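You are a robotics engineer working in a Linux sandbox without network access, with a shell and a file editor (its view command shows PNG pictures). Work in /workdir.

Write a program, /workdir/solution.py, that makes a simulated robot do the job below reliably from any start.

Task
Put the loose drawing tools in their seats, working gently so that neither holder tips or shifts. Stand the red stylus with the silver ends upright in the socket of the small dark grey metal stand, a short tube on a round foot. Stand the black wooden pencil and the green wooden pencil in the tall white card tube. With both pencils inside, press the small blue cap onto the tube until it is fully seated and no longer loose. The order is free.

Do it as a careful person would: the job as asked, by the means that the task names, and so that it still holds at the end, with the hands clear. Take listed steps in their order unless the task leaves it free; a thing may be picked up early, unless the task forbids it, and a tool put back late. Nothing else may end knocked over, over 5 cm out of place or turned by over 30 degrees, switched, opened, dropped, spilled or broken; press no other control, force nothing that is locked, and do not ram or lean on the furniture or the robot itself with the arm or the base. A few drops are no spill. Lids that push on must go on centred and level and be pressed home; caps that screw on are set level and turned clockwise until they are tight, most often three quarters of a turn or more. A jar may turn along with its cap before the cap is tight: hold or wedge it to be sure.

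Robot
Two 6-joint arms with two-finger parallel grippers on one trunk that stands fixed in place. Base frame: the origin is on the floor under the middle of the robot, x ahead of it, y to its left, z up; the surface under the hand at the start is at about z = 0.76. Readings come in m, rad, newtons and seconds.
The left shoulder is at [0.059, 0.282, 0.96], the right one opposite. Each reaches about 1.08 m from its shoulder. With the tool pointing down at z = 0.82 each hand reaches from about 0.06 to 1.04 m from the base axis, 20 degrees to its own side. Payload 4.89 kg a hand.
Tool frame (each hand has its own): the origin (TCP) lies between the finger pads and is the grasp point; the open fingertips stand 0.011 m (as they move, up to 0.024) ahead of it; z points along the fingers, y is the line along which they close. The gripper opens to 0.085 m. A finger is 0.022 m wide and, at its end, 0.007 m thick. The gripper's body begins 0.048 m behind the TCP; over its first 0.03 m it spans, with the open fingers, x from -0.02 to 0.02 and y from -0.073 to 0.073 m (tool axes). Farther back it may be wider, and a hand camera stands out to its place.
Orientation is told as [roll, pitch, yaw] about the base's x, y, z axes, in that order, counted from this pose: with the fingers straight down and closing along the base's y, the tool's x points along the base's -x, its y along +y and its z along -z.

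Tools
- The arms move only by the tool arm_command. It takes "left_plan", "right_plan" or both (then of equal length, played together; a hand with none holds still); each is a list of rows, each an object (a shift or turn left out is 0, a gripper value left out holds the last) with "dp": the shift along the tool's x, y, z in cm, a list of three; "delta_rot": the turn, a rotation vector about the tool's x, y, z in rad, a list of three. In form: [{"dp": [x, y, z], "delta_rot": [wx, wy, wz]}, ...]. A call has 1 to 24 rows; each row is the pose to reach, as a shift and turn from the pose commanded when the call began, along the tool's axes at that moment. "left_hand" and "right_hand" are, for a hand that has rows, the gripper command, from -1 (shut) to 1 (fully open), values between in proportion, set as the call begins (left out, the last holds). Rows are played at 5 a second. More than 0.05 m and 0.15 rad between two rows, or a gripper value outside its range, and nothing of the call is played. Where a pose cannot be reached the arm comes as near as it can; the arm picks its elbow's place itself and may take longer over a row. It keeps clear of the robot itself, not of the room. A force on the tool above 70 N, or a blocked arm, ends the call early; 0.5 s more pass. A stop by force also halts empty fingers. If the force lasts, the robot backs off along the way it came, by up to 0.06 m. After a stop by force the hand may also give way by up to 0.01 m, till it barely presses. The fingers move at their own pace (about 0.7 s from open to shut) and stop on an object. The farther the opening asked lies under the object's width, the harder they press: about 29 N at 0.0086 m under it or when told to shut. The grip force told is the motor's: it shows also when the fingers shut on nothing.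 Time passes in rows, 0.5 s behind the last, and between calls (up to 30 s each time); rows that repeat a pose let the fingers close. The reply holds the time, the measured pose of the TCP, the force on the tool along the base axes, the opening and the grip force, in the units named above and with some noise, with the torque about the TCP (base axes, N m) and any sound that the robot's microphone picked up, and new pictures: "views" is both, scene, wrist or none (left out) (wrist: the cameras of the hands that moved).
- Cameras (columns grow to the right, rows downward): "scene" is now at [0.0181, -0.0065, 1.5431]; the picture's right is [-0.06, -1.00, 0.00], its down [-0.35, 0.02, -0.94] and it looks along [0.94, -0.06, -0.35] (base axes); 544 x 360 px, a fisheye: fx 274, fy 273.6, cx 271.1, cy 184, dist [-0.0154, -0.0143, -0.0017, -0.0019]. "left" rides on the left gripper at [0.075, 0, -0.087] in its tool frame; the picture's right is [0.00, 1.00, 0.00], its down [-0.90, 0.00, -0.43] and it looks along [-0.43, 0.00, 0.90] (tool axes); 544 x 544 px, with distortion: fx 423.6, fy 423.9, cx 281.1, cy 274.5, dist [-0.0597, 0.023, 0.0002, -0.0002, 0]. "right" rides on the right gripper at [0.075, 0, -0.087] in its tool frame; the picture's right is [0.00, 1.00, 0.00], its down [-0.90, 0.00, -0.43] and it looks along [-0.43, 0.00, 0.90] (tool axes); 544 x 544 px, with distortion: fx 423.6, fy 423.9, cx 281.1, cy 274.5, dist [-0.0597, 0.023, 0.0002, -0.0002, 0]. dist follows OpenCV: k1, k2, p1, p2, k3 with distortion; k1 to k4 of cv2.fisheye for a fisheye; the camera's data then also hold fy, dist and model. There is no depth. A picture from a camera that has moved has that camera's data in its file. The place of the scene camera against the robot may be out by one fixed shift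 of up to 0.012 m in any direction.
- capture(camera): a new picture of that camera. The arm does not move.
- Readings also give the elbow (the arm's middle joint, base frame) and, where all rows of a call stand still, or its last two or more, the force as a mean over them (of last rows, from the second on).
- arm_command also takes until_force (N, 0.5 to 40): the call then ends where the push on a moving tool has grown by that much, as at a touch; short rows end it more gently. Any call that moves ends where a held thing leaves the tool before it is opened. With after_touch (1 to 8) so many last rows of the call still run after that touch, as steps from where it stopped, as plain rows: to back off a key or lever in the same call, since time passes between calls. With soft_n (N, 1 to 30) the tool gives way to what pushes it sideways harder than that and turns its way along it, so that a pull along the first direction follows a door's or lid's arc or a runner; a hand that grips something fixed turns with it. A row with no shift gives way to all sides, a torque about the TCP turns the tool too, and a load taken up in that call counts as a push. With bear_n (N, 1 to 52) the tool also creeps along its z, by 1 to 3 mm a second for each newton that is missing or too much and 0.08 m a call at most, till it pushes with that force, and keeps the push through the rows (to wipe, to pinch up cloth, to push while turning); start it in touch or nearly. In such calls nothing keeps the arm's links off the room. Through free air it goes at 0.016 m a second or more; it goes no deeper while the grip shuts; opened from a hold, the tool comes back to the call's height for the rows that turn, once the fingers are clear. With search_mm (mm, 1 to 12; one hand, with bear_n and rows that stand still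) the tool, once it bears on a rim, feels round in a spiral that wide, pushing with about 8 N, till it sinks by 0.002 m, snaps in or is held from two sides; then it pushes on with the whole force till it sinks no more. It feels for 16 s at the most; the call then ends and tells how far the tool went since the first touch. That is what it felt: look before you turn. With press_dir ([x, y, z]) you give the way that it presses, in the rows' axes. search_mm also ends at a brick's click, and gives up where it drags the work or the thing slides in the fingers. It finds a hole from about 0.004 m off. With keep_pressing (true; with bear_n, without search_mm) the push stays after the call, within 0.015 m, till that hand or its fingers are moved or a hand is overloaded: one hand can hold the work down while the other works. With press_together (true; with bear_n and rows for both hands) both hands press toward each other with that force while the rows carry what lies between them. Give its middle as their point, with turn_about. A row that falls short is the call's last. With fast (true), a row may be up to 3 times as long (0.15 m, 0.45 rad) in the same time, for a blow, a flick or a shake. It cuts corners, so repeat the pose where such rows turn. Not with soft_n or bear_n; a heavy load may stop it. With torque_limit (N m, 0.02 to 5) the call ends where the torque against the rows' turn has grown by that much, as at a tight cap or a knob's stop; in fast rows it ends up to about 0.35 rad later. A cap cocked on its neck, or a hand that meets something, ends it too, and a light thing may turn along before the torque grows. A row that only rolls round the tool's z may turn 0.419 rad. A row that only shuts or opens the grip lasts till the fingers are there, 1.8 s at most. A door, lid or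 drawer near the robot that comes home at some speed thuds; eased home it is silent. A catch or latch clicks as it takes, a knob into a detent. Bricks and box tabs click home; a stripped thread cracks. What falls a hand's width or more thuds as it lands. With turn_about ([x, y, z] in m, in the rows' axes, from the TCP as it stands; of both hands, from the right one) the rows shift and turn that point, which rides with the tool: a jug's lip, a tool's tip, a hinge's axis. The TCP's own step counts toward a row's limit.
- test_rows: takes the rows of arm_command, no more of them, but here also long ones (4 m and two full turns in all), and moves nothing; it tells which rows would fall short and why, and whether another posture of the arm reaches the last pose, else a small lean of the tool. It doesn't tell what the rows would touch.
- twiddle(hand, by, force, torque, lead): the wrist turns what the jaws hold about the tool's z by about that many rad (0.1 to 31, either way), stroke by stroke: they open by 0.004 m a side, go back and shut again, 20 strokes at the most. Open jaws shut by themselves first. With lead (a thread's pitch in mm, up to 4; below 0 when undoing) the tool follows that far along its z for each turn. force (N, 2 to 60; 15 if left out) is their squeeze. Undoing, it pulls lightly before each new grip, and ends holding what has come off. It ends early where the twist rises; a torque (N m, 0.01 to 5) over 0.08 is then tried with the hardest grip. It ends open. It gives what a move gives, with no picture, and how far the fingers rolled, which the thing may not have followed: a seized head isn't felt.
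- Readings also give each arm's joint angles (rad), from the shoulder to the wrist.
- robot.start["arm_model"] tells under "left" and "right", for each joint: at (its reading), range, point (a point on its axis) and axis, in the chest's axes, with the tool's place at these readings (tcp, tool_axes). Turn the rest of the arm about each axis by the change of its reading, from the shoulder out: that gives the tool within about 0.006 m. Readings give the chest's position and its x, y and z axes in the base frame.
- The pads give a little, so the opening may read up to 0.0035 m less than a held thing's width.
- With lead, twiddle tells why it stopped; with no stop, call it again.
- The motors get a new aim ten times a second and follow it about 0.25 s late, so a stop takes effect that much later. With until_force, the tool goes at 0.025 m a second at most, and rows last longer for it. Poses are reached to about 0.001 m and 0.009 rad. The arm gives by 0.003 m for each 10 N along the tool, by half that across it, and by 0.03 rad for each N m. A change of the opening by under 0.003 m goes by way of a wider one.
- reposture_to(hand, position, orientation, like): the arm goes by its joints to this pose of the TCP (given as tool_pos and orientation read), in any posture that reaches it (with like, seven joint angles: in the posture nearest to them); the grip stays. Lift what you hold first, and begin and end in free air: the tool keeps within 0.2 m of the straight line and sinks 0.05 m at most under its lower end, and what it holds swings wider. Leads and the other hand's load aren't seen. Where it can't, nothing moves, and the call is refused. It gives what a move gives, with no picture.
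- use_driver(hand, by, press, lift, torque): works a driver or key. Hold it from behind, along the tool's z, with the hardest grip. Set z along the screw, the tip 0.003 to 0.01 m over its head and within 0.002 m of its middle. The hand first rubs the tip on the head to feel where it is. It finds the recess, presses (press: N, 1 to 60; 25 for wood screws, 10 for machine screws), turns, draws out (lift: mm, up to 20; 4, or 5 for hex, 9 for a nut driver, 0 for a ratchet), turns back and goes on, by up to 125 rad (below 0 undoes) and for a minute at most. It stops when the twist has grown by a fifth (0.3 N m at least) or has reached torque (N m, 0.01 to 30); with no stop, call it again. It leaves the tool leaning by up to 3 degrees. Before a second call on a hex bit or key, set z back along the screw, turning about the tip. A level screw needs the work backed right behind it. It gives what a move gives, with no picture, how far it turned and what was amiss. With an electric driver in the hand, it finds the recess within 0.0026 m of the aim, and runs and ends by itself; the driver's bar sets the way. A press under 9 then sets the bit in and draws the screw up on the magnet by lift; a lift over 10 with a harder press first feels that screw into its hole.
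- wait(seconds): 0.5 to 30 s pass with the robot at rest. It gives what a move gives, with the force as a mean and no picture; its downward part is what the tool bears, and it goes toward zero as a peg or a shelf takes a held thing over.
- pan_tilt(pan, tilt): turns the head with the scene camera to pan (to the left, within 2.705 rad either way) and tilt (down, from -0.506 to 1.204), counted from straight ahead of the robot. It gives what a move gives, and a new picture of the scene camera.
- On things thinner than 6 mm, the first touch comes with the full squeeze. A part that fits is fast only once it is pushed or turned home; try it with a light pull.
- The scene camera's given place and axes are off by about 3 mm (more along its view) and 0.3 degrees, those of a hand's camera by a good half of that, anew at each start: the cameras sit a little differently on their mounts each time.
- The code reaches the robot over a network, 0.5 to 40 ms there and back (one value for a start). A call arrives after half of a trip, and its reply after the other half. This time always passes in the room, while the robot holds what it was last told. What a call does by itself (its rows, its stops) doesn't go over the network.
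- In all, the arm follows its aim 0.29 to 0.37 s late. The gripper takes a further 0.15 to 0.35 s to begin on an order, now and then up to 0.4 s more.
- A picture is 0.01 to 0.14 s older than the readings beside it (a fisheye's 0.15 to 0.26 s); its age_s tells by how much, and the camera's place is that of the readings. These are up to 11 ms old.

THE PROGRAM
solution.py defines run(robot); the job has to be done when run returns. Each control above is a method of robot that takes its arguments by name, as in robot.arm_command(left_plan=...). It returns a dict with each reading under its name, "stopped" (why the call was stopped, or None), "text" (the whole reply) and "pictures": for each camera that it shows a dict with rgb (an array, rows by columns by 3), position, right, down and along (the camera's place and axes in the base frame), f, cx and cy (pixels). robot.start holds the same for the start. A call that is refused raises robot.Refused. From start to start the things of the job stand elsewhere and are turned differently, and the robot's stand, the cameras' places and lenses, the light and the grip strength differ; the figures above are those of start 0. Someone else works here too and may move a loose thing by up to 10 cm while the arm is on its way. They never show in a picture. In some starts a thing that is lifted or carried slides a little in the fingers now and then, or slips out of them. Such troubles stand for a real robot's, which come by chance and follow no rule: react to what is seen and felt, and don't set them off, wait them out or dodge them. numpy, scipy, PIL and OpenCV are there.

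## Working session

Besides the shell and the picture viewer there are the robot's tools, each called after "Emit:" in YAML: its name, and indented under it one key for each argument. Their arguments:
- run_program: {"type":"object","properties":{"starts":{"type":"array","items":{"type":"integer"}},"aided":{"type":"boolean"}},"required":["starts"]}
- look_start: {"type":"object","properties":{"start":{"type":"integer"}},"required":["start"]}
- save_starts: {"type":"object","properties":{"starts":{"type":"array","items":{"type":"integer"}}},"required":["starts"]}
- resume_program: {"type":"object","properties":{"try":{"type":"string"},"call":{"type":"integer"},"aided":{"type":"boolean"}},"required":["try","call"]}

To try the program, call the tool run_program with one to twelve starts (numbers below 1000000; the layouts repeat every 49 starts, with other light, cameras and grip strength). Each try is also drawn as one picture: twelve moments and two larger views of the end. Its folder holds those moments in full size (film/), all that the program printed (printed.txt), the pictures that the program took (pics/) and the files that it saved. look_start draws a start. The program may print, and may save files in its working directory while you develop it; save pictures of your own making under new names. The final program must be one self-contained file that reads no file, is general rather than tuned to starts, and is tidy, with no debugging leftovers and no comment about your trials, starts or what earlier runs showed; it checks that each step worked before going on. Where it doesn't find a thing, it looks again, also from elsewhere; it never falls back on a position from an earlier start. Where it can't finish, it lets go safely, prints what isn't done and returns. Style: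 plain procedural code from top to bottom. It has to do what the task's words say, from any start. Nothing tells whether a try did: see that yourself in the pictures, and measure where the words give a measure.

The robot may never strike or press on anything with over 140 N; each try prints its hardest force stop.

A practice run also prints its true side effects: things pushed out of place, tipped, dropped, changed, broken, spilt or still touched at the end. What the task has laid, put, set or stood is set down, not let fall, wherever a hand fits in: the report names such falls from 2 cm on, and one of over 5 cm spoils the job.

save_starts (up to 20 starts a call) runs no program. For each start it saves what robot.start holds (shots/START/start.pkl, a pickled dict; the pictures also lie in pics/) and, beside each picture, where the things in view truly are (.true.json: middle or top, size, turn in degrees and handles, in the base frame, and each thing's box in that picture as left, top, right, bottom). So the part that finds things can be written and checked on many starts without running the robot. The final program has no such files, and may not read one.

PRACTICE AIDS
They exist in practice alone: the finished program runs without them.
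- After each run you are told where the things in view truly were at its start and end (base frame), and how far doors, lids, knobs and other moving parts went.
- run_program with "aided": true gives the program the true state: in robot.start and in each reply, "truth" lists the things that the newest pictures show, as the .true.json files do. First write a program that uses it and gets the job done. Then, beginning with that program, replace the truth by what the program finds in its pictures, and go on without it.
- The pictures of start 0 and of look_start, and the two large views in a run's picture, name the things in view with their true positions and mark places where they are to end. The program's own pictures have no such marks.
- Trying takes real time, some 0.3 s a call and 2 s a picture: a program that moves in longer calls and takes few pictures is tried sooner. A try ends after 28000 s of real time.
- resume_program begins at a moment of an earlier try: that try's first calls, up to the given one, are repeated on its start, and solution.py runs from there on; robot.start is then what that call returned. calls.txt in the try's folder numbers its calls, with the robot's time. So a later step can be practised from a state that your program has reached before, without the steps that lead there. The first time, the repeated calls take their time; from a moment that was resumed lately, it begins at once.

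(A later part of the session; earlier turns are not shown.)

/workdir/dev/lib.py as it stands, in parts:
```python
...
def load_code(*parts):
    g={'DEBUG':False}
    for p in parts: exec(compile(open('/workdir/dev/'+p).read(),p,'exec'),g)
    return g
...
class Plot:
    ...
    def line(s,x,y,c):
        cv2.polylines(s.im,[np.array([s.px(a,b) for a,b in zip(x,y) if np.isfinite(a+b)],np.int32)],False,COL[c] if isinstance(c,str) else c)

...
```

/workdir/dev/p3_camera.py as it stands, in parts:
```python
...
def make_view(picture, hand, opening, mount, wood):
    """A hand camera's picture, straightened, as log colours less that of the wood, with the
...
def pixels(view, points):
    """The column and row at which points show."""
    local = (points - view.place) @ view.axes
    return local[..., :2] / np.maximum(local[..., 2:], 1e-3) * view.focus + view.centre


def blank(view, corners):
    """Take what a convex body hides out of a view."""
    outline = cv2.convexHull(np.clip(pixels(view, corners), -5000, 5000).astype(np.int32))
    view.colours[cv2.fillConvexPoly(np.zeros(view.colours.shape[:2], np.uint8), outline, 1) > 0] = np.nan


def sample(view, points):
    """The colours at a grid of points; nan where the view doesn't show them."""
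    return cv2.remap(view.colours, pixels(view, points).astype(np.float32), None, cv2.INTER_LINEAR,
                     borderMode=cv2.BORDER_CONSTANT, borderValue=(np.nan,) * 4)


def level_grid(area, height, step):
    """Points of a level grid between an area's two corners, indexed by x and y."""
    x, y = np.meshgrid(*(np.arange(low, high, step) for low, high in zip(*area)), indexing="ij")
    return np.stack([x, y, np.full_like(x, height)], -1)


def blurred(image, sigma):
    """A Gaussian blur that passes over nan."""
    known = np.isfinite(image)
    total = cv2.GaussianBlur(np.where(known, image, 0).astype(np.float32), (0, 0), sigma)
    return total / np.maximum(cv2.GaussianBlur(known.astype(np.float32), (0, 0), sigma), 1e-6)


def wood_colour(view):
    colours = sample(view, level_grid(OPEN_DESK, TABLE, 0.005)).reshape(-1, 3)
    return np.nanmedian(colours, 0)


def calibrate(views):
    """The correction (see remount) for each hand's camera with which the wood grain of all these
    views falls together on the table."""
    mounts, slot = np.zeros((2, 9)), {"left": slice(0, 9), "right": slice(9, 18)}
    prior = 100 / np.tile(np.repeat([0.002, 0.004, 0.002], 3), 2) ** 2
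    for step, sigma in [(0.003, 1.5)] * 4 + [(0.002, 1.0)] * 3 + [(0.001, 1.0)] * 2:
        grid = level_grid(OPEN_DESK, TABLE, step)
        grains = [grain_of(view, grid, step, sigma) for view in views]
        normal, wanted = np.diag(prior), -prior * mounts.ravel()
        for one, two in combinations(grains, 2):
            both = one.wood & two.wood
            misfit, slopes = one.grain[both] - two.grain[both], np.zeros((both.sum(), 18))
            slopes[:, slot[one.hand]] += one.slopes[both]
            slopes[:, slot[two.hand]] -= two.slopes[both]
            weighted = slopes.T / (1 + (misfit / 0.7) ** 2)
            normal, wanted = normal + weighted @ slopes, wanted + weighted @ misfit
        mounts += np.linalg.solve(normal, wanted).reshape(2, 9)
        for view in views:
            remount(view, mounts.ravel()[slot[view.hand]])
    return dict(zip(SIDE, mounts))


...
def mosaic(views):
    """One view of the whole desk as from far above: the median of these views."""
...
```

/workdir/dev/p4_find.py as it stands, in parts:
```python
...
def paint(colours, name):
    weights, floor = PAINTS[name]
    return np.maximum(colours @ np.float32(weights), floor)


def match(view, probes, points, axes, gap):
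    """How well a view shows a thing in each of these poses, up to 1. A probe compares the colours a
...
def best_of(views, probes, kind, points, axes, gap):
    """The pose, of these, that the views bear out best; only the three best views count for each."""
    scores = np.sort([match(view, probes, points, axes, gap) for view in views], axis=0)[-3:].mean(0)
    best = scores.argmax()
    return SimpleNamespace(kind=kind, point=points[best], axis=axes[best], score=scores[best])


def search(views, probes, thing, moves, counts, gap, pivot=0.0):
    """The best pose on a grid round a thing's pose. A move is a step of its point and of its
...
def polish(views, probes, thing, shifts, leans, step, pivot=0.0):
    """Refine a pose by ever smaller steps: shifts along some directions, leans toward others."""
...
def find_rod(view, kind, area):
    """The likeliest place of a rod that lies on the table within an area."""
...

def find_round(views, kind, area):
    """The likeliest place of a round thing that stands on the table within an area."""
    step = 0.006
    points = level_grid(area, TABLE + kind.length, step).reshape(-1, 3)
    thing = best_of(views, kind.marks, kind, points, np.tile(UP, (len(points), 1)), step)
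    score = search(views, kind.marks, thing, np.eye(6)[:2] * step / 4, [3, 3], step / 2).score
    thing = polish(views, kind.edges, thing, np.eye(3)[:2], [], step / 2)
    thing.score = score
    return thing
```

View /workdir/viz/mosaic.png

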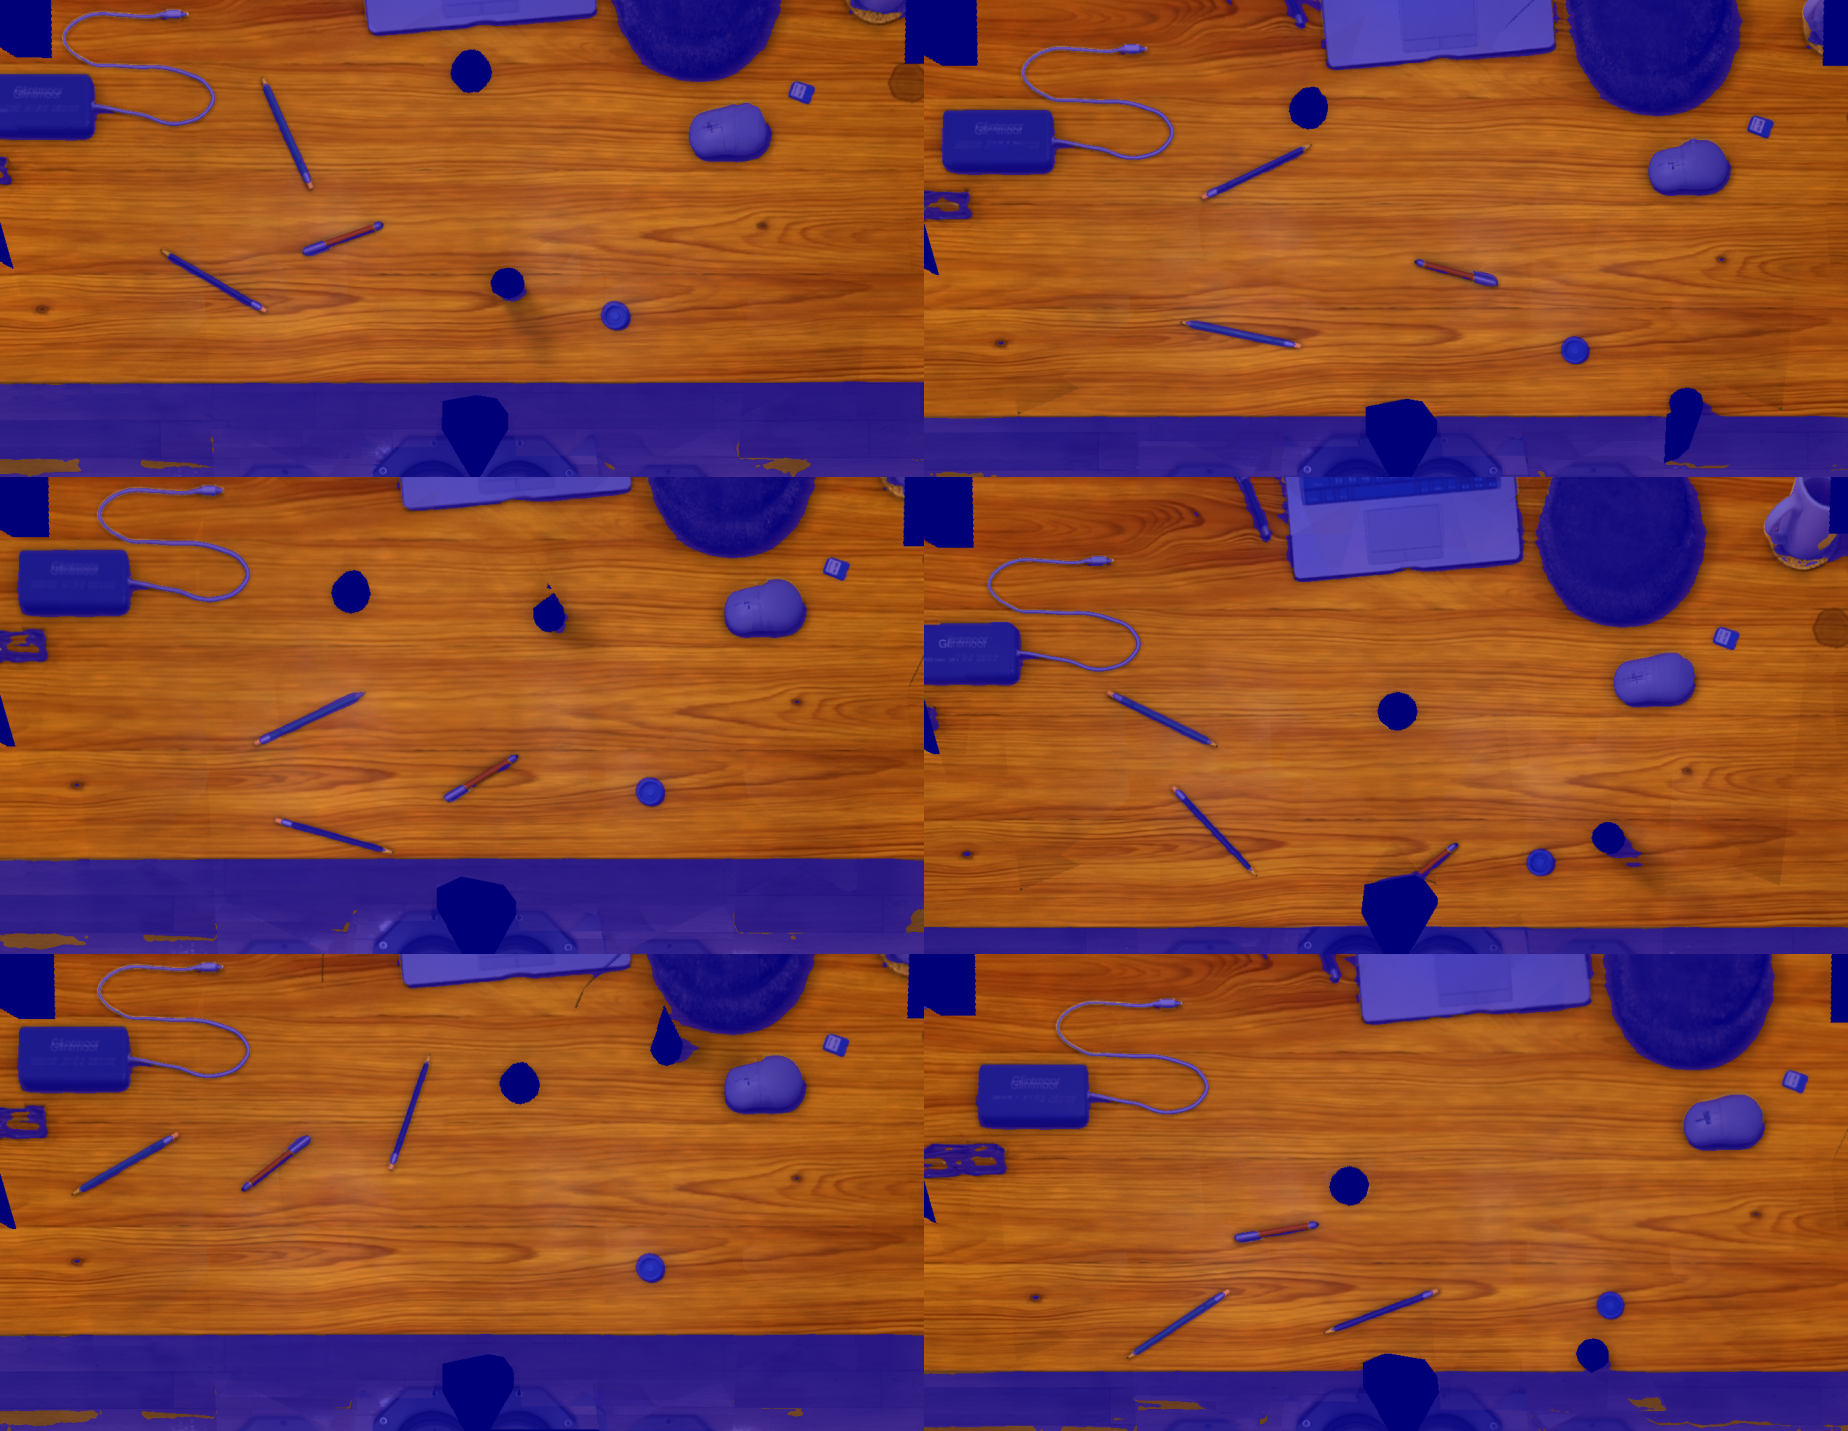

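```bash
cd /workdir/dev && cat > p1_head.py <<'EOF'
"""Put both pencils in the card tube, press its cap home and stand the stylus in its stand.

The hand cameras survey the desk and calibrate themselves on its grain. Each thing is looked at
again before it is grasped and is measured in the hand before it goes into its holder.

A pose is a pair (position, axes). A thing has a kind, a point (a rod's tip, or the middle of a
round thing's top) and an axis (toward the tip, or upward). All that is known is kept in `cell`.
"""
from itertools import combinations, product
from types import SimpleNamespace

import cv2
import numpy as np
from scipy.spatial.transform import Rotation

UP = np.array([0.0, 0.0, 1.0])
TABLE = 0.76
CEILING = 1.6
CLUTTER_HEIGHT = 0.07

# The part of the desk that is searched, and the part that is mostly bare wood.
DESK = ((0.44, -0.64), (1.12, 0.68))
OPEN_DESK = ((0.59, -0.55), (0.97, 0.55))

# The arms: link lengths, joint limits with a margin, and the hand camera's nominal pose.
SIDE = {"left": 1.0, "right": -1.0}
OTHER = {"left": "right", "right": "left"}
ARM_BASE = np.array([0.06, 0.42, 0.96])
UPPER_ARM, FOREARM, WRIST_OFFSET, WRIST_LINK, TOOL_LINK = 0.425, 0.3922, 0.134, 0.1, 0.242
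JOINT_LOW = np.array([-2.9, -1.55, 0.22, -1.05, 0.35, -3.02])
JOINT_HIGH = np.array([2.9, 1.85, 2.75, 4.65, 2.79, 3.02])
TOOL_DOWN = np.diag([-1.0, 1.0, -1.0])
CAMERA_PLACE = np.array([0.075, 0.0, -0.087])
CAMERA_LEAN = 0.4436
CAMERA_AXES = Rotation.from_euler("zy", [np.pi / 2, -CAMERA_LEAN]).as_matrix()
FULL_OPENING = 0.085
PAD_HALF_WIDTH = 0.011

# The left hand's survey (the right one's is its mirror image): the spot that the camera faces,
# its distance, and its azimuth, lean and spin in degrees.
SURVEY = [(0.76, 0.43, 0.52, 10, 10, 0), (0.98, 0.43, 0.52, 20, 28, -10), (0.96, 0.28, 0.52, -20, 25, 20),
          (0.74, 0.15, 0.5, 0, 15, 0), (0.8, 0.14, 0.5, 40, 40, 60), (0.6, 0.3, 0.52, 10, 0, -80),
          (0.68, 0.28, 0.44, 0, 8, -150)]

HOVER = 0.07
ATTEMPTS = 7


class Trouble(Exception):
    """A step did not go as it should; the text says what was seen or felt."""


# ---------------------------------------------------------------- geometry

def unit(v):
    return np.asarray(v, float) / np.linalg.norm(v)


def heading(angle):
    return np.array([np.cos(angle), np.sin(angle), 0.0])


def bearing(v):
    return np.arctan2(v[1], v[0])


def circle(count):
    """So many evenly spread angles."""
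    return np.arange(count) * 2 * np.pi / count


def turn(vector):
    return Rotation.from_rotvec(vector).as_matrix()


def angle_between(a, b):
    return np.arctan2(np.linalg.norm(np.cross(a, b)), a @ b)


def turn_between(a, b):
    """The smallest turn that takes direction a to direction b."""
    axis = np.cross(a, b)
    return turn(axis / max(np.linalg.norm(axis), 1e-12) * angle_between(a, b))


def straight(start, end, step, turn_step=0.12):
    """Poses along the straight line from one pose (left out) to another."""
    shift, twist = end[0] - start[0], Rotation.from_matrix(start[1].T @ end[1]).as_rotvec()
    count = int(np.ceil(max(np.linalg.norm(shift) / step, np.linalg.norm(twist) / turn_step, 1e-6)))
    return [(start[0] + shift * t, start[1] @ turn(twist * t)) for t in np.arange(1, count + 1) / count]


def shifted(pose, shift):
    return pose[0] + shift, pose[1]


def pose_gap(a, b):
    return np.linalg.norm(a[0] - b[0]) + 0.2 * Rotation.from_matrix(a[1].T @ b[1]).magnitude()


def make_thing(kind, point, axis, score=1.0):
    return SimpleNamespace(kind=kind, point=point, axis=axis, score=score)


def points_along(thing, count):
    return thing.point - np.linspace(0, thing.kind.length, count)[:, None] * thing.axis


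def middle_of(thing):
    return points_along(thing, 3)[1]


def in_tool(pose, thing):
    """A thing in the frame of a tool at this pose; held, it is that tool's load."""
    return make_thing(thing.kind, (thing.point - pose[0]) @ pose[1], thing.axis @ pose[1])


def carried(pose, load):
    """Where a load is with the tool at this pose."""
    return make_thing(load.kind, pose[0] + pose[1] @ load.point, pose[1] @ load.axis)


def placing(load, axes, point, axis):
    """The tool pose, turned as little as may be from these axes, that gives a load this point and axis."""
    axes = turn_between(axes @ load.axis, axis) @ axes
    return point - axes @ load.point, axes


# ---------------------------------------------------------------- the arms

def tool_axes(azimuth, tilt, spin=0.0):
    """Fingers tilted from straight down toward an azimuth; with no spin the camera trails."""
    return turn(azimuth * UP) @ turn([0, -tilt, 0]) @ TOOL_DOWN @ turn(spin * UP)


def camera_pose(target, distance, azimuth, lean, spin, dip=0.0):
    """The tool pose from which its camera sees a target along a line that leans from straight down.
    With dip, the target shows that far from the picture's middle, away from the fingers."""
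    facing = tool_axes(azimuth, lean, spin)
    axes = facing @ turn([0, CAMERA_LEAN - dip, 0]) if spin is None else facing @ turn([0, CAMERA_LEAN - dip, 0])
    return np.asarray(target) - distance * facing[:, 2] - axes @ CAMERA_PLACE, axes


def finger_reach(opening):
    """How far the fingertips stand ahead of the TCP at this opening."""
    return np.sqrt(0.057 ** 2 - (opening / 2 - 0.006) ** 2) - 0.033


def fingertips_at(spot, axes, opening):
    """The tool pose that puts the lowest point of the fingertips' ends round a spot."""
    edge = -PAD_HALF_WIDTH * np.clip(axes[2, 0] / 0.05, -1, 1)
    return spot - axes @ [edge, 0, finger_reach(opening)], axes


def arm_base(hand):
    return ARM_BASE * [1, SIDE[hand], 1]


def arm_frames(hand, q):
    """Joint centres, the inward direction and the tool pose for rows of joint angles."""
    side = SIDE[hand]
    pan, lift, bend, pitch, swing, roll = np.atleast_2d(q).T[:, :, None]
    out = np.hstack([np.cos(pan), -side * np.sin(pan), 0 * pan])
    inward = side * np.cross(out, UP)
    elbow = arm_base(hand) + UPPER_ARM * (np.sin(lift) * out + np.cos(lift) * UP)
    wrist = elbow + FOREARM * (np.sin(lift + bend) * out + np.cos(lift + bend) * UP)
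    slope = lift + bend - pitch
    link = np.cos(slope) * out - np.sin(slope) * UP
    knuckle = wrist + WRIST_OFFSET * inward + WRIST_LINK * link
    z = np.cos(swing) * inward - np.sin(swing) * (np.sin(slope) * out + np.cos(slope) * UP)
    x = side * np.sin(roll) * np.cross(z, link) - np.cos(roll) * link
    return SimpleNamespace(elbow=elbow, wrist=wrist, knuckle=knuckle, inward=inward, link=link,
                           tcp=knuckle + TOOL_LINK * z, axes=np.stack([x, np.cross(z, x), z], -1))


def solve_arm(hand, pose):
    """Joint angles (elbow up) that give this tool pose, or None where there are none."""
    side, (place, axes) = SIDE[hand], pose
    x, z = axes[:, 0], axes[:, 2]
    knuckle = place - TOOL_LINK * z - arm_base(hand)
    radius = np.hypot(*knuckle[:2])
    if radius < 2 * WRIST_OFFSET:
        return None
    azimuth = bearing(knuckle) + side * np.arcsin(WRIST_OFFSET / radius)
    out, inward = heading(azimuth), heading(azimuth - side * np.pi / 2)
    slope = np.arctan2(-z @ out, -z[2])
    link = np.cos(slope) * out - np.sin(slope) * UP
    wrist = knuckle - WRIST_LINK * link
    cosine = ((wrist @ out) ** 2 + wrist[2] ** 2 - UPPER_ARM ** 2 - FOREARM ** 2) / (2 * UPPER_ARM * FOREARM)
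    if abs(cosine) > 1:
        return None
    bend = np.arccos(cosine)
    lift = np.arctan2(wrist @ out, wrist[2]) - np.arctan2(FOREARM * np.sin(bend), UPPER_ARM + FOREARM * cosine)
    q = np.array([-side * azimuth, lift, bend, (lift + bend - slope + 1.33) % (2 * np.pi) - 1.33,
                  np.arccos(np.clip(z @ inward, -1, 1)), np.arctan2(side * x @ np.cross(z, link), -x @ link)])
    return q if np.all((q > JOINT_LOW) & (q < JOINT_HIGH)) else None


def postures(hand, poses):
    """Joint angles along straight lines through these poses, or None if the arm can't follow."""
    if solve_arm(hand, poses[0]) is None:
        return None
    fine = poses[:1] + [pose for a, b in zip(poses, poses[1:]) for pose in straight(a, b, 0.04)]
    q = [solve_arm(hand, pose) for pose in fine]
    if any(posture is None for posture in q) or np.abs(np.diff(q, axis=0)).max(initial=0) > 0.6:
        return None
    return np.array(q)


def strain(q):
    """A cost that grows as postures come near a straight elbow or a joint's end."""
    q = np.atleast_2d(q)
    return np.maximum(0.4 - np.minimum(q - JOINT_LOW, JOINT_HIGH - q).min(0), 0).sum()


def pose_of(cell, hand):
    """The tool's measured pose."""
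    axes = Rotation.from_euler("xyz", cell.reply[hand + "_orientation"]).as_matrix() @ TOOL_DOWN
    return np.array(cell.reply[hand + "_tool_pos"]) + cell.mounts[hand][6:], axes


def joints_of(cell, hand):
    return np.delete(cell.reply[hand + "_joint angles"], 2)


def opening_of(cell, hand):
    return cell.reply[hand + "_grip_width"]
EOF
python3 - <<'EOF'
s=open('/workdir/dev/p1_head.py').read()
s=s.replace("axes = facing @ turn([0, CAMERA_LEAN - dip, 0]) if spin is None else facing @ turn([0, CAMERA_LEAN - dip, 0])","axes = facing @ turn([0, CAMERA_LEAN - dip, 0])")
open('/workdir/dev/p1_head.py','w').write(s)
EOF
cat > p2_motion.py <<'EOF'


# ---------------------------------------------------------------- keeping clear

def hand_balls(opening, load):
    """Balls (x, y, z, radius) in the tool frame that cover the hand: first twelve for its load, if
    there is one, then twelve for the finger pads."""
    half, reach = opening / 2, finger_reach(opening)
    balls = [] if load is None else [(*point, load.kind.radius) for point in points_along(load, 12)]
    balls += [(x, side * (half + 0.004), reach - back, 0.007)
              for side in (1, -1) for x in (0.006, -0.006) for back in (0.006, 0.018, 0.03)]
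    for side in (1, -1):
        balls += [(0, side * (half + 0.013), reach - 0.046, 0.018),
                  (0, side * (0.03 + half / 2), reach - 0.064, 0.019),
                  (0, side * (0.046 + half / 5), -0.06, 0.02), (0, side * 0.022, -0.078, 0.026)]
    balls += [(0.082, 0, -0.1, 0.024), (0.052, 0, -0.116, 0.012), (-0.044, 0, -0.094, 0.024),
              (-0.044, 0, -0.11, 0.022)]
    balls += [(0, 0, z, 0.045) for z in (-0.12, -0.15, -0.18, -0.21, -0.24, -0.265)]
    return np.array(balls)


def arm_balls(hand, q, opening, load=None):
    """Centres (one row per posture) and radii of balls that cover a whole arm, hand first."""
    arm, balls = arm_frames(hand, q), hand_balls(opening, load)
    centres, radii = [arm.tcp[:, None] + np.einsum("nij,kj->nki", arm.axes, balls[:, :3])], [balls[:, 3]]
    aside = WRIST_OFFSET * arm.inward
    for start, end, radius, count in ((arm.knuckle, arm.wrist + aside - 0.02 * arm.link, 0.045, 4),
                                      (arm.wrist + aside, arm.wrist - 0.02 * arm.inward, 0.048, 5),
                                      (arm.wrist, arm.elbow, 0.052, 10), (arm.elbow, arm.elbow + aside, 0.07, 3),
                                      (arm.elbow + aside, arm_base(hand) + aside, 0.063, 8)):
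        centres.append(start[:, None] + np.linspace(0, 1, count)[:, None] * (end - start)[:, None])
        radii.append(np.full(count, radius))
    return np.concatenate(centres, 1), np.concatenate(radii)


def distance_to(thing, points):
    """How far points are from a thing and from what is under it."""
    if thing.kind.shape == "rod":
        posts = np.array([(x, y, 0.006, z + 0.005) for x, y, z in points_along(thing, 14)])
    else:
        posts = np.array([(*thing.point[:2], radius, thing.point[2] - depth) for radius, depth in thing.kind.outline])
    x, y, z = np.moveaxis(points[..., None], -2, 0)
    across = np.maximum(np.hypot(x - posts[:, 0], y - posts[:, 1]) - posts[:, 2], 0)
    return np.hypot(across, np.maximum(z - posts[:, 3], 0)).min(-1)


def distance_to_clutter(cell, points):
    """How far points are from the desk's other things, which count as all of one height."""
    index = np.clip(np.round((points[..., :2] - DESK[0]) / 0.001).astype(int), 0, np.array(cell.room.shape) - 1)
    across = cell.room[index[..., 0], index[..., 1]] + np.maximum(DESK[0][0] - points[..., 0], 0)
    return np.hypot(across, np.maximum(points[..., 2] - TABLE - cell.clutter_height, 0))


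def clearance(cell, hand, q, opening, load=None, meets=()):
    """For each of these postures, the smallest gap between an arm and its surroundings. Where the
    pads and their load are to meet named things, their gaps to those and to the desk don't count."""
    centres, radii = arm_balls(hand, q, opening, load)
    working = 0 if not meets else 12 if load is None else 24
    gaps = np.minimum(distance_to_clutter(cell, centres), centres[..., 2] - TABLE)
    gaps[:, :working] = np.inf
    for name, thing in cell.things.items():
        first = working if name in meets else 0
        gaps[:, first:] = np.minimum(gaps[:, first:], distance_to(thing, centres[:, first:]))
    return (np.minimum(gaps, CEILING - centres[..., 2]) - radii).min(1)


def arm_gap(cell, hand, q, opening, load=None):
    """For each of these postures, the smallest gap between an arm and the other arm as it stands."""
    other = OTHER[hand]
    centres, radii = arm_balls(hand, q, opening, load)
    (fixed,), fixed_radii = arm_balls(other, joints_of(cell, other), opening_of(cell, other), cell.load[other])
    squares = (centres ** 2).sum(-1)[..., None] + (fixed ** 2).sum(-1) - 2 * centres @ fixed.T
    return (np.sqrt(np.maximum(squares, 0)) - radii[:, None] - fixed_radii).min((1, 2))


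def route(cell, hand, goal, opening):
    """The best of a fan of ways through joint space that raise or draw in the arm at either end: short,
    well clear of everything and with any load over the desk. None if none of them is clear."""
    start, load = joints_of(cell, hand), cell.load[hand]
    rise, fold = np.array([0, -1, 0, -1, 0, 0]), np.array([0, -1, 1, 0, 0, 0])
    lifts = [a * rise + b * fold for a, b in ((0, 0), (0.15, 0), (0.3, 0), (0.5, 0), (0.2, 0.3), (0.15, 0.6))]
    ways = [np.vstack([start, np.clip([start + a, goal + b], JOINT_LOW - 0.03, JOINT_HIGH + 0.03), goal])
            for a in lifts for b in lifts]
    lengths = [np.linalg.norm(np.diff(way, axis=0), axis=1).sum() for way in ways]
    best, best_cost = None, np.inf
    for index in np.argsort(lengths):
        way, length = ways[index], lengths[index]
        if length >= best_cost:
            break
        q = np.vstack([np.linspace(a, b, int(np.abs(b - a).max() / 0.04) + 2) for a, b in zip(way, way[1:])])
        gaps = np.minimum(clearance(cell, hand, q, opening, load), arm_gap(cell, hand, q, opening, load) - 0.02)
        risk = np.maximum(1 - gaps / 0.1, 0) ** 2
        if load is not None:
            arm = arm_frames(hand, q)
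            risk += np.clip((cell.desk_edge + 0.05 - (arm.tcp + arm.axes @ middle_of(load))[:, 0]) / 0.3, 0, 0.3)
        cost = length + 12 * risk[1:] @ np.linalg.norm(np.diff(q, axis=0), axis=1)
        if gaps.min() > min(0.006, gaps[0] - 0.002) and cost < best_cost:
            best, best_cost = q, cost
    return best


# ---------------------------------------------------------------- moving

def play(cell, hand, poses, opening=None, **limits):
    """Command these poses as rows. Returns why the motion was stopped, or None."""
    if opening is not None:
        limits[hand + "_hand"] = 2 * opening / FULL_OPENING - 1
    for first in range(0, len(poses), 24):
        part, (place, axes) = poses[first:first + 24], cell.aim[hand]
        rows = [{"dp": (100 * axes.T @ (p - place)).tolist(),
                 "delta_rot": Rotation.from_matrix(axes.T @ r).as_rotvec().tolist()} for p, r in part]
        cell.reply = cell.robot.arm_command(**{hand + "_plan": rows}, **limits)
        now = pose_of(cell, hand)
        if cell.reply["stopped"]:
            way = [cell.aim[hand]] + part
            way = way[:1] + [pose for a, b in zip(way, way[1:]) for pose in straight(a, b, 0.0005, 0.005)]
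            cell.aim[hand] = min(way, key=lambda pose: pose_gap(pose, now))
            return cell.reply["stopped"]
        cell.aim[hand] = part[-1]
        if pose_gap(part[-1], now) > 0.025:
            return "the arm fell short"
    return None


def paced(poses, step):
    """Rows picked from a finely spaced way: at most a step apart, and easing out at the end."""
    places, axes = np.array([pose[0] for pose in poses]), np.array([pose[1] for pose in poses])
    turns = Rotation.from_matrix(axes[:-1].transpose(0, 2, 1) @ axes[1:]).as_rotvec()
    effort = np.maximum(np.linalg.norm(np.diff(places, axis=0), axis=1) / step,
                        np.linalg.norm(turns, axis=1) / min(20 * step, 0.13))
    progress = np.concatenate([[0], np.cumsum(effort + 1e-9)])
    tail = [0, 0.03, 0.12, 0.35, 0.8] if step > 0.002 else [0]
    rows = []
    for left in np.concatenate([tail, np.arange(tail[-1] + 0.9, progress[-1])])[::-1]:
        if left < progress[-1]:
            at = np.interp(progress[-1] - left, progress, np.arange(len(poses)))
            i = min(int(at), len(poses) - 2)
            rows.append((places[i] + (at - i) * (places[i + 1] - places[i]), axes[i] @ turn((at - i) * turns[i])))
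    return rows


def glide(cell, hand, goal, step=0.025, **limits):
    """Move the tool in a straight line. Returns why it was stopped, or None."""
    return play(cell, hand, paced([cell.aim[hand]] + straight(cell.aim[hand], goal, 0.02), step), **limits)


def travel(cell, hand, goal, opening=None, may_ask=True):
    """Move the tool to a pose by a clear way; the other arm makes room if it must."""
    posture, width = solve_arm(hand, goal), max(opening or 0, opening_of(cell, hand))
    if posture is None:
        raise Trouble(f"the {hand} arm can't reach where it is to go")
    if may_ask and cell.load[OTHER[hand]] is None:
        way = np.linspace(joints_of(cell, hand), posture, 20)
        if arm_gap(cell, hand, way, width, cell.load[hand]).min() < 0.08:
            park(cell, OTHER[hand])
    way = route(cell, hand, posture, width)
    if way is None:
        raise Trouble(f"there is no clear way for the {hand} arm")
    arm = arm_frames(hand, way)
    stopped = play(cell, hand, paced([cell.aim[hand]] + list(zip(arm.tcp, arm.axes))[1:], 0.04), opening)
    if stopped:
        raise Trouble(f"the {hand} arm was stopped on its way: {stopped}")


def park(cell, hand):
    rest = np.array([0.42, 0.7 * SIDE[hand], 1.2]), tool_axes(0.6 * SIDE[hand], 0)
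    if pose_gap(cell.aim[hand], rest) > 0.01:
        travel(cell, hand, rest, may_ask=False)


def set_fingers(cell, hand, opening):
    """Move the fingers and wait until they stand still."""
    play(cell, hand, [cell.aim[hand]] * 5, opening)
    for _ in range(3):
        before = opening_of(cell, hand)
        play(cell, hand, [cell.aim[hand]])
        if abs(opening_of(cell, hand) - before) < 0.0008:
            break


def trim(cell, hand, pose, point, tolerance):
    """Nudge the tool until a point that rides on it reads where it would be at this pose."""
    for _ in range(5):
        place, axes = pose_of(cell, hand)
        error = pose[0] + pose[1] @ point - place - axes @ point
        if np.all(np.abs(error) <= tolerance):
            return
        play(cell, hand, [shifted(cell.aim[hand], np.clip(0.8 * error, -0.004, 0.004))])


def trimmed(cell, hand, before, after):
    """The aim that takes the tool from where it now is, as if that were one pose, to another."""
    place, axes = cell.aim[hand]
    return after[0] + place - before[0], after[1] @ before[1].T @ axes
EOF
cat > p1b_kinds.py <<'EOF'


# ---------------------------------------------------------------- what the things look like

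# Paints: weights on the log of red, green and blue, scaled so that a part differs from the wood by
# about 1, and the value under which differences don't count.
PAINTS = {"dark": ((0, -1.7, 0), -9), "light": ((0, 1.7, 0), -9), "grey": ((-2.2, 1.8, 0.4), -9),
          "green": ((-1.7, 2.3, -0.6), 0.25), "red": ((2, -2.7, 0.7), -9), "pink": ((4.5, -6.1, 1.6), -9),
          "cool": ((-0.5, 0, 0.5), -9), "blue": ((-2, 0, 2), 2.3)}


# Probes: a paint, a weight, points of an edge and the way out of the paint there. Their frame is
# (across the line of sight, toward the camera, back along the thing's axis); lengths come in mm.
def sides(paint, weight, radius, start, end, count):
    """The outline of a stretch of a cylinder."""
    return paint, weight, np.linspace((radius, 0, start), (radius, 0, end), count) / 1000, np.array([1, 0, 0])


def border(paint, weight, radius, depth, way):
    """Where a paint ends along a rod, on the way backward (1) or toward the tip (-1)."""
    return paint, weight, (np.array([[0.15, 1, 0], [0.5, 0.85, 0]]) * radius + depth * UP) / 1000, way * UP


def arc(paint, weight, radius, depth, start, end, count):
    """A piece of a circle round the axis, between angles counted from the side nearest the camera."""
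    outward = np.array([heading(np.radians(90 - angle)) for angle in np.linspace(start, end, count)])
    return paint, weight, (radius * outward + depth * UP) / 1000, outward


# Kinds: marks tell a thing from others and edges place it exactly. A rod's body is its painted stretch;
# a round thing's outline is (radius, depth under its top) of cylinders that cover it.
def pencil_kind(body_marks):
    return SimpleNamespace(
        shape="rod", length=0.172, radius=0.004, body=(0.015, 0.149), opening=0.028, holder="tube",
        marks=body_marks + [sides("grey", 0.1, 3.7, 152, 160, 2), sides("pink", 0.1, 3.5, 165, 169, 2),
                            border("light", 0.1, 3.7, 149, -1), border("pink", 0.1, 3.5, 162.5, -1),
                            border("cool", 0.1, 0, 172, 1)],
        edges=[sides("any", 0.7, 3.7, 18, 146, 33), border("light", 0.15, 3.7, 149, -1),
               border("light", 0.15, 3.3, 15, 1)])


BLACK_PENCIL = pencil_kind([sides("grey", 0.35, 3.7, 20, 144, 12), sides("dark", 0.15, 3.7, 20, 144, 6),
                            sides("green", -0.45, 3.7, 20, 144, 6)])
GREEN_PENCIL = pencil_kind([sides("green", 0.5, 3.7, 20, 144, 12)])
STYLUS = SimpleNamespace(
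    shape="rod", length=0.121, radius=0.0045, body=(0.014, 0.087), opening=0.028, holder="stand",
    marks=[sides("red", 0.45, 4.5, 18, 76, 8), sides("grey", 0.2, 4.5, 92, 118, 4), border("red", 0.15, 4.5, 14, -1),
           border("red", 0.15, 4.5, 87, 1), border("grey", 0.05, 0, 121, 1)],
    edges=[sides("red", 0.35, 4.5, 16, 84, 18), sides("any", 0.25, 4.5, 16, 118, 26),
           border("red", 0.2, 4.4, 14, -1), border("red", 0.2, 4.5, 87, 1)])
CAP = SimpleNamespace(
    shape="round", length=0.01, radius=0.01725, outline=[(0.018, 0)], opening=0.046, holder="tube",
    marks=[arc("blue", 1.0, 16.8, 2, 10, 170, 7)],
    edges=[arc("cool", 0.55, 17.25, 0.3, 92, 175, 12), arc("cool", 0.45, 16, 9.7, 5, 62, 9)],
    flange=[arc("cool", 0.55, 17.25, 0.3, 92, 175, 12), arc("cool", 0.45, 17.25, 1.7, 5, 85, 12)])
TUBE = SimpleNamespace(
    shape="round", length=0.2, radius=0.0185, outline=[(0.02, -0.004)], depth=0.196,
    marks=[sides("grey", 0.7, 18.5, 10, 190, 7), arc("grey", 0.15, 18.5, 199, 10, 60, 2),
           arc("grey", 0.15, 18.5, 0, 120, 170, 2)],
    edges=[sides("grey", 0.3, 18.5, 10, 190, 10), arc("light", 0.35, 18.5, 0, 10, 170, 12),
           arc("dark", 0.35, 16.5, 0, 10, 170, 12)])
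STAND = SimpleNamespace(
    shape="round", length=0.05, radius=0.024, outline=[(0.025, 0.038), (0.012, 0)], depth=0.042,
    marks=[arc("grey", 0.45, 24, 46, 20, 110, 4), sides("dark", 0.3, 10.5, 6, 24, 2),
           arc("dark", 0.25, 7, 0, 90, 160, 2)],
    edges=[arc("grey", 0.3, 24, 46, 10, 120, 8), sides("dark", 0.15, 10, 4, 20, 4),
           arc("dark", 0.55, 6.5, 0, 10, 170, 9)])
KINDS = {"tube": TUBE, "stand": STAND, "black pencil": BLACK_PENCIL, "green pencil": GREEN_PENCIL, "cap": CAP,
         "stylus": STYLUS}
PENCILS = ("black pencil", "green pencil")
EOF
python3 - <<'EOF'
s=open('/workdir/dev/p4_find.py').read()
a=s.index('def find_round')
s=s[:a]+'''def find_round(views, kind, area):
    """The likeliest place of a round thing that stands on the table within an area."""
    step = 0.006
    points = level_grid(area, TABLE + kind.length, step).reshape(-1, 3)
    thing = best_of(views, kind.marks, kind, points, np.tile(UP, (len(points), 1)), step)
    thing = search(views, kind.edges, thing, np.eye(6)[:2] * 0.001, [14, 14], 0.001)
    thing = polish(views, kind.edges, thing, np.eye(3)[:2], [], 0.0007)
    return best_of(views, kind.marks, kind, thing.point[None], thing.axis[None], 0.003)


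def find(views, kind, area, least=0.45):
    """Where a thing is on the table within an area, or None if the views don't show it there."""
    thing = find_rod(views[0], kind, area) if kind.shape == "rod" else find_round(views, kind, area)
    return thing if thing.score > least else None


def around(point, reach):
    return point[:2] - reach, point[:2] + reach


def find_erasers(view, tube):
    """Where the pink ends of pencils show inside the tube, as offsets from its axis."""
    step, height = 0.0005, tube.point[2] - TUBE.depth + BLACK_PENCIL.length
    grid = level_grid(around(tube.point, 0.02), height, step)
    offsets = (grid - tube.point) * [1, 1, 0]
    pink = (paint(sample(view, grid), "pink") > 0.5) & (np.linalg.norm(offsets, axis=-1) < 0.0165)
    share, found = cv2.GaussianBlur(np.float32(pink), (0, 0), 0.0015 / step), []
    while share.max() > 0.6:
        found.append(offsets[np.unravel_index(share.argmax(), share.shape)])
        share[np.linalg.norm(offsets - found[-1], axis=-1) < 0.005] = 0
    return found


def fit_held_rod(own, other, pose, load):
    """A held rod's pose from its own hand's view, which shows how it lies across the pads, and from a
    view from the side, which shows how it has slid and turned between them."""
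    rod, edges, across = carried(pose, load), load.kind.edges, pose[1][:, 1]
    pivot, still = (load.point - [0, 0, 0.02]) @ load.axis, np.zeros(3)
    for _ in range(2):
        within = np.cross(across, rod.axis)
        rod = search([own], edges, rod, [(0.0003 * across, still), (still, 0.004 * across)], [5, 15], 0.0005, pivot)
        rod = search([other], edges, rod, [(0.001 * within, still), (still, 0.008 * within)], [6, 90], 0.001, pivot)
        rod = search([own, other], edges, rod, [(0.0007 * rod.axis, still)], [40], 0.001)
    rod = polish([own, other], edges, rod, [across, within, rod.axis], [across, within], 0.0006, pivot)
    rod.score = min(match(view, edges, rod.point[None], rod.axis[None], 0.0008)[0] for view in (own, other))
    return rod


def fit_cap(view, probes, cap):
    """The cap's full pose from one close view, starting from a guess."""
    ray = unit(cap.point - view.place)
    side = unit(np.cross(cap.axis, ray))
    shifts, leans = [ray, side, np.cross(ray, side)], [side, np.cross(cap.axis, side)]
    cap = search([view], probes, cap, [(0.001 * shift, np.zeros(3)) for shift in shifts[1:]], [8, 8], 0.0015)
    return polish([view], probes, cap, [3 * ray] + shifts[1:], [2 * lean for lean in leans], 0.001)
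'''
s=s.replace("return SimpleNamespace(kind=kind, point=points[best], axis=axes[best], score=scores[best])","return make_thing(kind, points[best], axes[best], scores[best])")
open('/workdir/dev/p4_find.py','w').write(s)
s=open('/workdir/dev/p3_camera.py').read()
s=s.replace("[(0.003, 1.5)] * 4 + [(0.002, 1.0)] * 3 + [(0.001, 1.0)] * 2","[(0.003, 1.5)] * 4 + [(0.002, 1.0)] * 2 + [(0.0015, 0.8)] * 2")
open('/workdir/dev/p3_camera.py','w').write(s)
EOF
cat > p5_look.py <<'EOF'


# ---------------------------------------------------------------- looking

def take_view(cell, hand):
    picture = cell.robot.capture(camera=hand)["pictures"][hand]
    return make_view(picture, hand, opening_of(cell, hand), cell.mounts[hand], cell.wood[hand])


def viewpoints(cell, target, distance, leans, hands, along):
    """Places for a camera, as (hand, pose), the handiest first: the earlier leans are the better,
    and a direction, if one is given, is the line along which to look."""
    options = []
    for hand, azimuth, (rank, lean), spin, dip in product(hands, circle(18), enumerate(leans), (0, np.pi), (0.1, 0.35)):
        askew = 0 if along is None else abs(np.cross(heading(azimuth), along)[2])
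        pose = camera_pose(target, distance, azimuth, lean, spin, dip if along is None else dip - 0.2)
        q = solve_arm(hand, pose) if askew < 0.9 else None
        if q is not None:
            way = np.linalg.norm(q - joints_of(cell, hand))
            options.append((0.3 * way + 3 * strain(q) + 0.7 * rank + 4 * askew ** 2 + dip, hand, pose, q))
    for _, hand, pose, q in sorted(options, key=lambda option: option[0]):
        if clearance(cell, hand, q, FULL_OPENING)[0] > 0.02:
            if cell.load[OTHER[hand]] is None or arm_gap(cell, hand, q, FULL_OPENING)[0] > 0.06:
                yield hand, pose


def looks(cell, target, distance, leans, hands=tuple(SIDE), along=None):
    """Views of a target from up to three different places, each taken when it is asked for."""
    used = []
    for hand, pose in viewpoints(cell, target, distance, np.radians(leans), hands, along):
        camera = pose[0] + pose[1] @ CAMERA_PLACE
        if all(np.linalg.norm(camera - earlier) > 0.15 * distance for earlier in used):
            used.append(camera)
            travel(cell, hand, pose, FULL_OPENING)
            if opening_of(cell, hand) < FULL_OPENING - 0.003:
                set_fingers(cell, hand, FULL_OPENING)
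            yield take_view(cell, hand)
            if len(used) == 3:
                return


def survey(cell):
    """Look over the whole desk with both hands. The first survey also calibrates the cameras."""
    views = []
    for hand, side in SIDE.items():
        park(cell, OTHER[hand])
        if opening_of(cell, hand) < FULL_OPENING - 0.003:
            set_fingers(cell, hand, FULL_OPENING)
        for x, y, distance, azimuth, lean, spin in SURVEY:
            angles = np.radians([side * azimuth, lean, side * spin])
            travel(cell, hand, camera_pose((x, side * y, TABLE), distance, *angles))
            views.append(take_view(cell, hand))
    if not cell.calibrated:
        cell.wood = {hand: np.median([wood_colour(view) for view in views if view.hand == hand], 0) for hand in SIDE}
        for view in views:
            view.colours -= cell.wood[view.hand]
        cell.mounts, cell.calibrated = calibrate(views), True
        cell.aim = {hand: shifted(cell.aim[hand], cell.mounts[hand][6:]) for hand in SIDE}
    for name in ("tube", "stand"):
        holder = find(views, KINDS[name], DESK, least=0.35)
        note(cell, name, holder)
        if holder is not None:
            for view, (radius, depth) in product(views, holder.kind.outline):
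                ring = holder.point + (radius + 0.002) * np.array([heading(angle) for angle in circle(12)])
                blank(view, np.vstack([ring - depth * UP, ring - holder.kind.length * UP]))
    desk = mosaic(views)
    for name in (*PENCILS, "cap", "stylus"):
        if name not in cell.seated:
            note(cell, name, find([desk], KINDS[name], DESK))
    map_desk(cell, desk)


def note(cell, name, thing):
    """Keep where a thing is, or with None that its place isn't known."""
    cell.things.pop(name, None)
    if thing is not None:
        cell.things[name], cell.last_seen[name] = thing, middle_of(thing)


def map_desk(cell, desk):
    """From a mosaic: the desk's near edge, and for each spot the distance to anything else on it."""
    colours = blurred(desk.colours, 2.5)
    bare = np.uint8(np.isfinite(desk.colours[..., 0]) & (paint(colours, "grey") < 0.45) & (colours[..., 0] > -0.45))
    edge = np.argmax(bare.mean(1) > 0.8)
    bare[:edge + 10] = 1
    for thing in cell.things.values():
        ends = np.round(pixels(desk, points_along(thing, 2))).astype(int).tolist()
        cv2.line(bare, *ends, 1, 110 if thing.kind is TUBE else round(2000 * thing.kind.radius) + 24)
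    _, labels, stats, _ = cv2.connectedComponentsWithStats(1 - bare)
    bare[stats[labels, cv2.CC_STAT_AREA] < 350] = 1
    cell.room = 0.001 * cv2.distanceTransform(bare, cv2.DIST_L2, 5)
    cell.desk_edge, cell.clutter_height = DESK[0][0] + 0.001 * edge, CLUTTER_HEIGHT


def seek(cell, name):
    """Make sure that a thing's place is known: look where it was last, then over the whole desk."""
    if name not in cell.things and name in cell.last_seen:
        spot = cell.last_seen[name] * [1, 1, 0] + TABLE * UP
        for view, _ in zip(looks(cell, spot, 0.42, (20, 35, 50)), range(2)):
            note(cell, name, find([view], KINDS[name], around(spot, 0.25), least=0.55))
            if name in cell.things:
                break
    if name not in cell.things:
        survey(cell)
    if name not in cell.things:
        raise Trouble(f"the {name} is nowhere to be seen on the desk")
    return cell.things[name]


def see_holder(cell, name, view):
    """Find a holder in a close view. Returns it, or None if the view doesn't show it."""
    holder = cell.things[name]
    seen = find([view], holder.kind, around(holder.point, 0.13), least=0.3)
    if seen is not None:
        note(cell, name, seen)
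    return seen


def pencil_is_in(cell, name):
    """Whether a look into the tube shows one eraser more than those of the other pencils in it."""
    wanted = 1 + sum(other in cell.seated for other in PENCILS if other != name)
    tube = seek(cell, "tube")
    for view in looks(cell, tube.point, 0.17, (0, 6, 12, 18, 24)):
        rim = search([view], TUBE.edges, tube, np.eye(6)[:2] * 0.001, [15, 15], 0.001)
        if rim.score > 0.25:
            cell.erasers = find_erasers(view, polish([view], TUBE.edges, rim, np.eye(3)[:2], [], 0.0007))
            if len(cell.erasers) >= wanted:
                return True
    return False


def cap_on_tube(cell):
    """The cap as a close look shows it on the tube's mouth, or None."""
    tube = seek(cell, "tube")
    for view in looks(cell, tube.point, 0.17, (40, 50, 30)):
        cap = fit_cap(view, CAP.flange, make_thing(CAP, tube.point + 0.002 * UP, UP))
        if match(view, CAP.marks, cap.point[None], cap.axis[None], 0.003)[0] > 0.45:
            return cap
    return None


def cap_is_home(cell, name):
    """Whether the cap has snapped in and sits level and low on the tube."""
    cap = cap_on_tube(cell)
    return (cap is not None and cell.snapped and angle_between(cap.axis, UP) < np.radians(6)
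            and cap.point[2] < TABLE + TUBE.length + 0.006)


def stylus_stands(cell, name):
    """Whether a look shows the stylus upright and down in the stand's socket."""
    stand = seek(cell, "stand")
    for view in looks(cell, stand.point + 0.02 * UP, 0.26, (55, 45, 65)):
        stylus = make_thing(STYLUS, stand.point - STAND.depth * UP, -UP)
        aside, still = unit(np.cross(UP, stand.point - view.place)), np.zeros(3)
        moves = [(0.001 * aside, still), (still, 0.012 * aside), (0.001 * UP, still)]
        stylus = search([view], STYLUS.edges, stylus, moves, [4, 14, 14], 0.001)
        if stylus.score > 0.3 and stylus.point[2] < stand.point[2] - STAND.depth + 0.008:
            note(cell, name, stylus)
            return True
    return False
EOF
cat > p6_plan.py <<'EOF'


# ---------------------------------------------------------------- planning

def effort(cell, hand, poses, opening, load, meets):
    """The cost of a straight move through these poses, the first of them in free air; infinite
    where the arm can't make it or would touch something."""
    q = postures(hand, poses)
    if q is None:
        return np.inf
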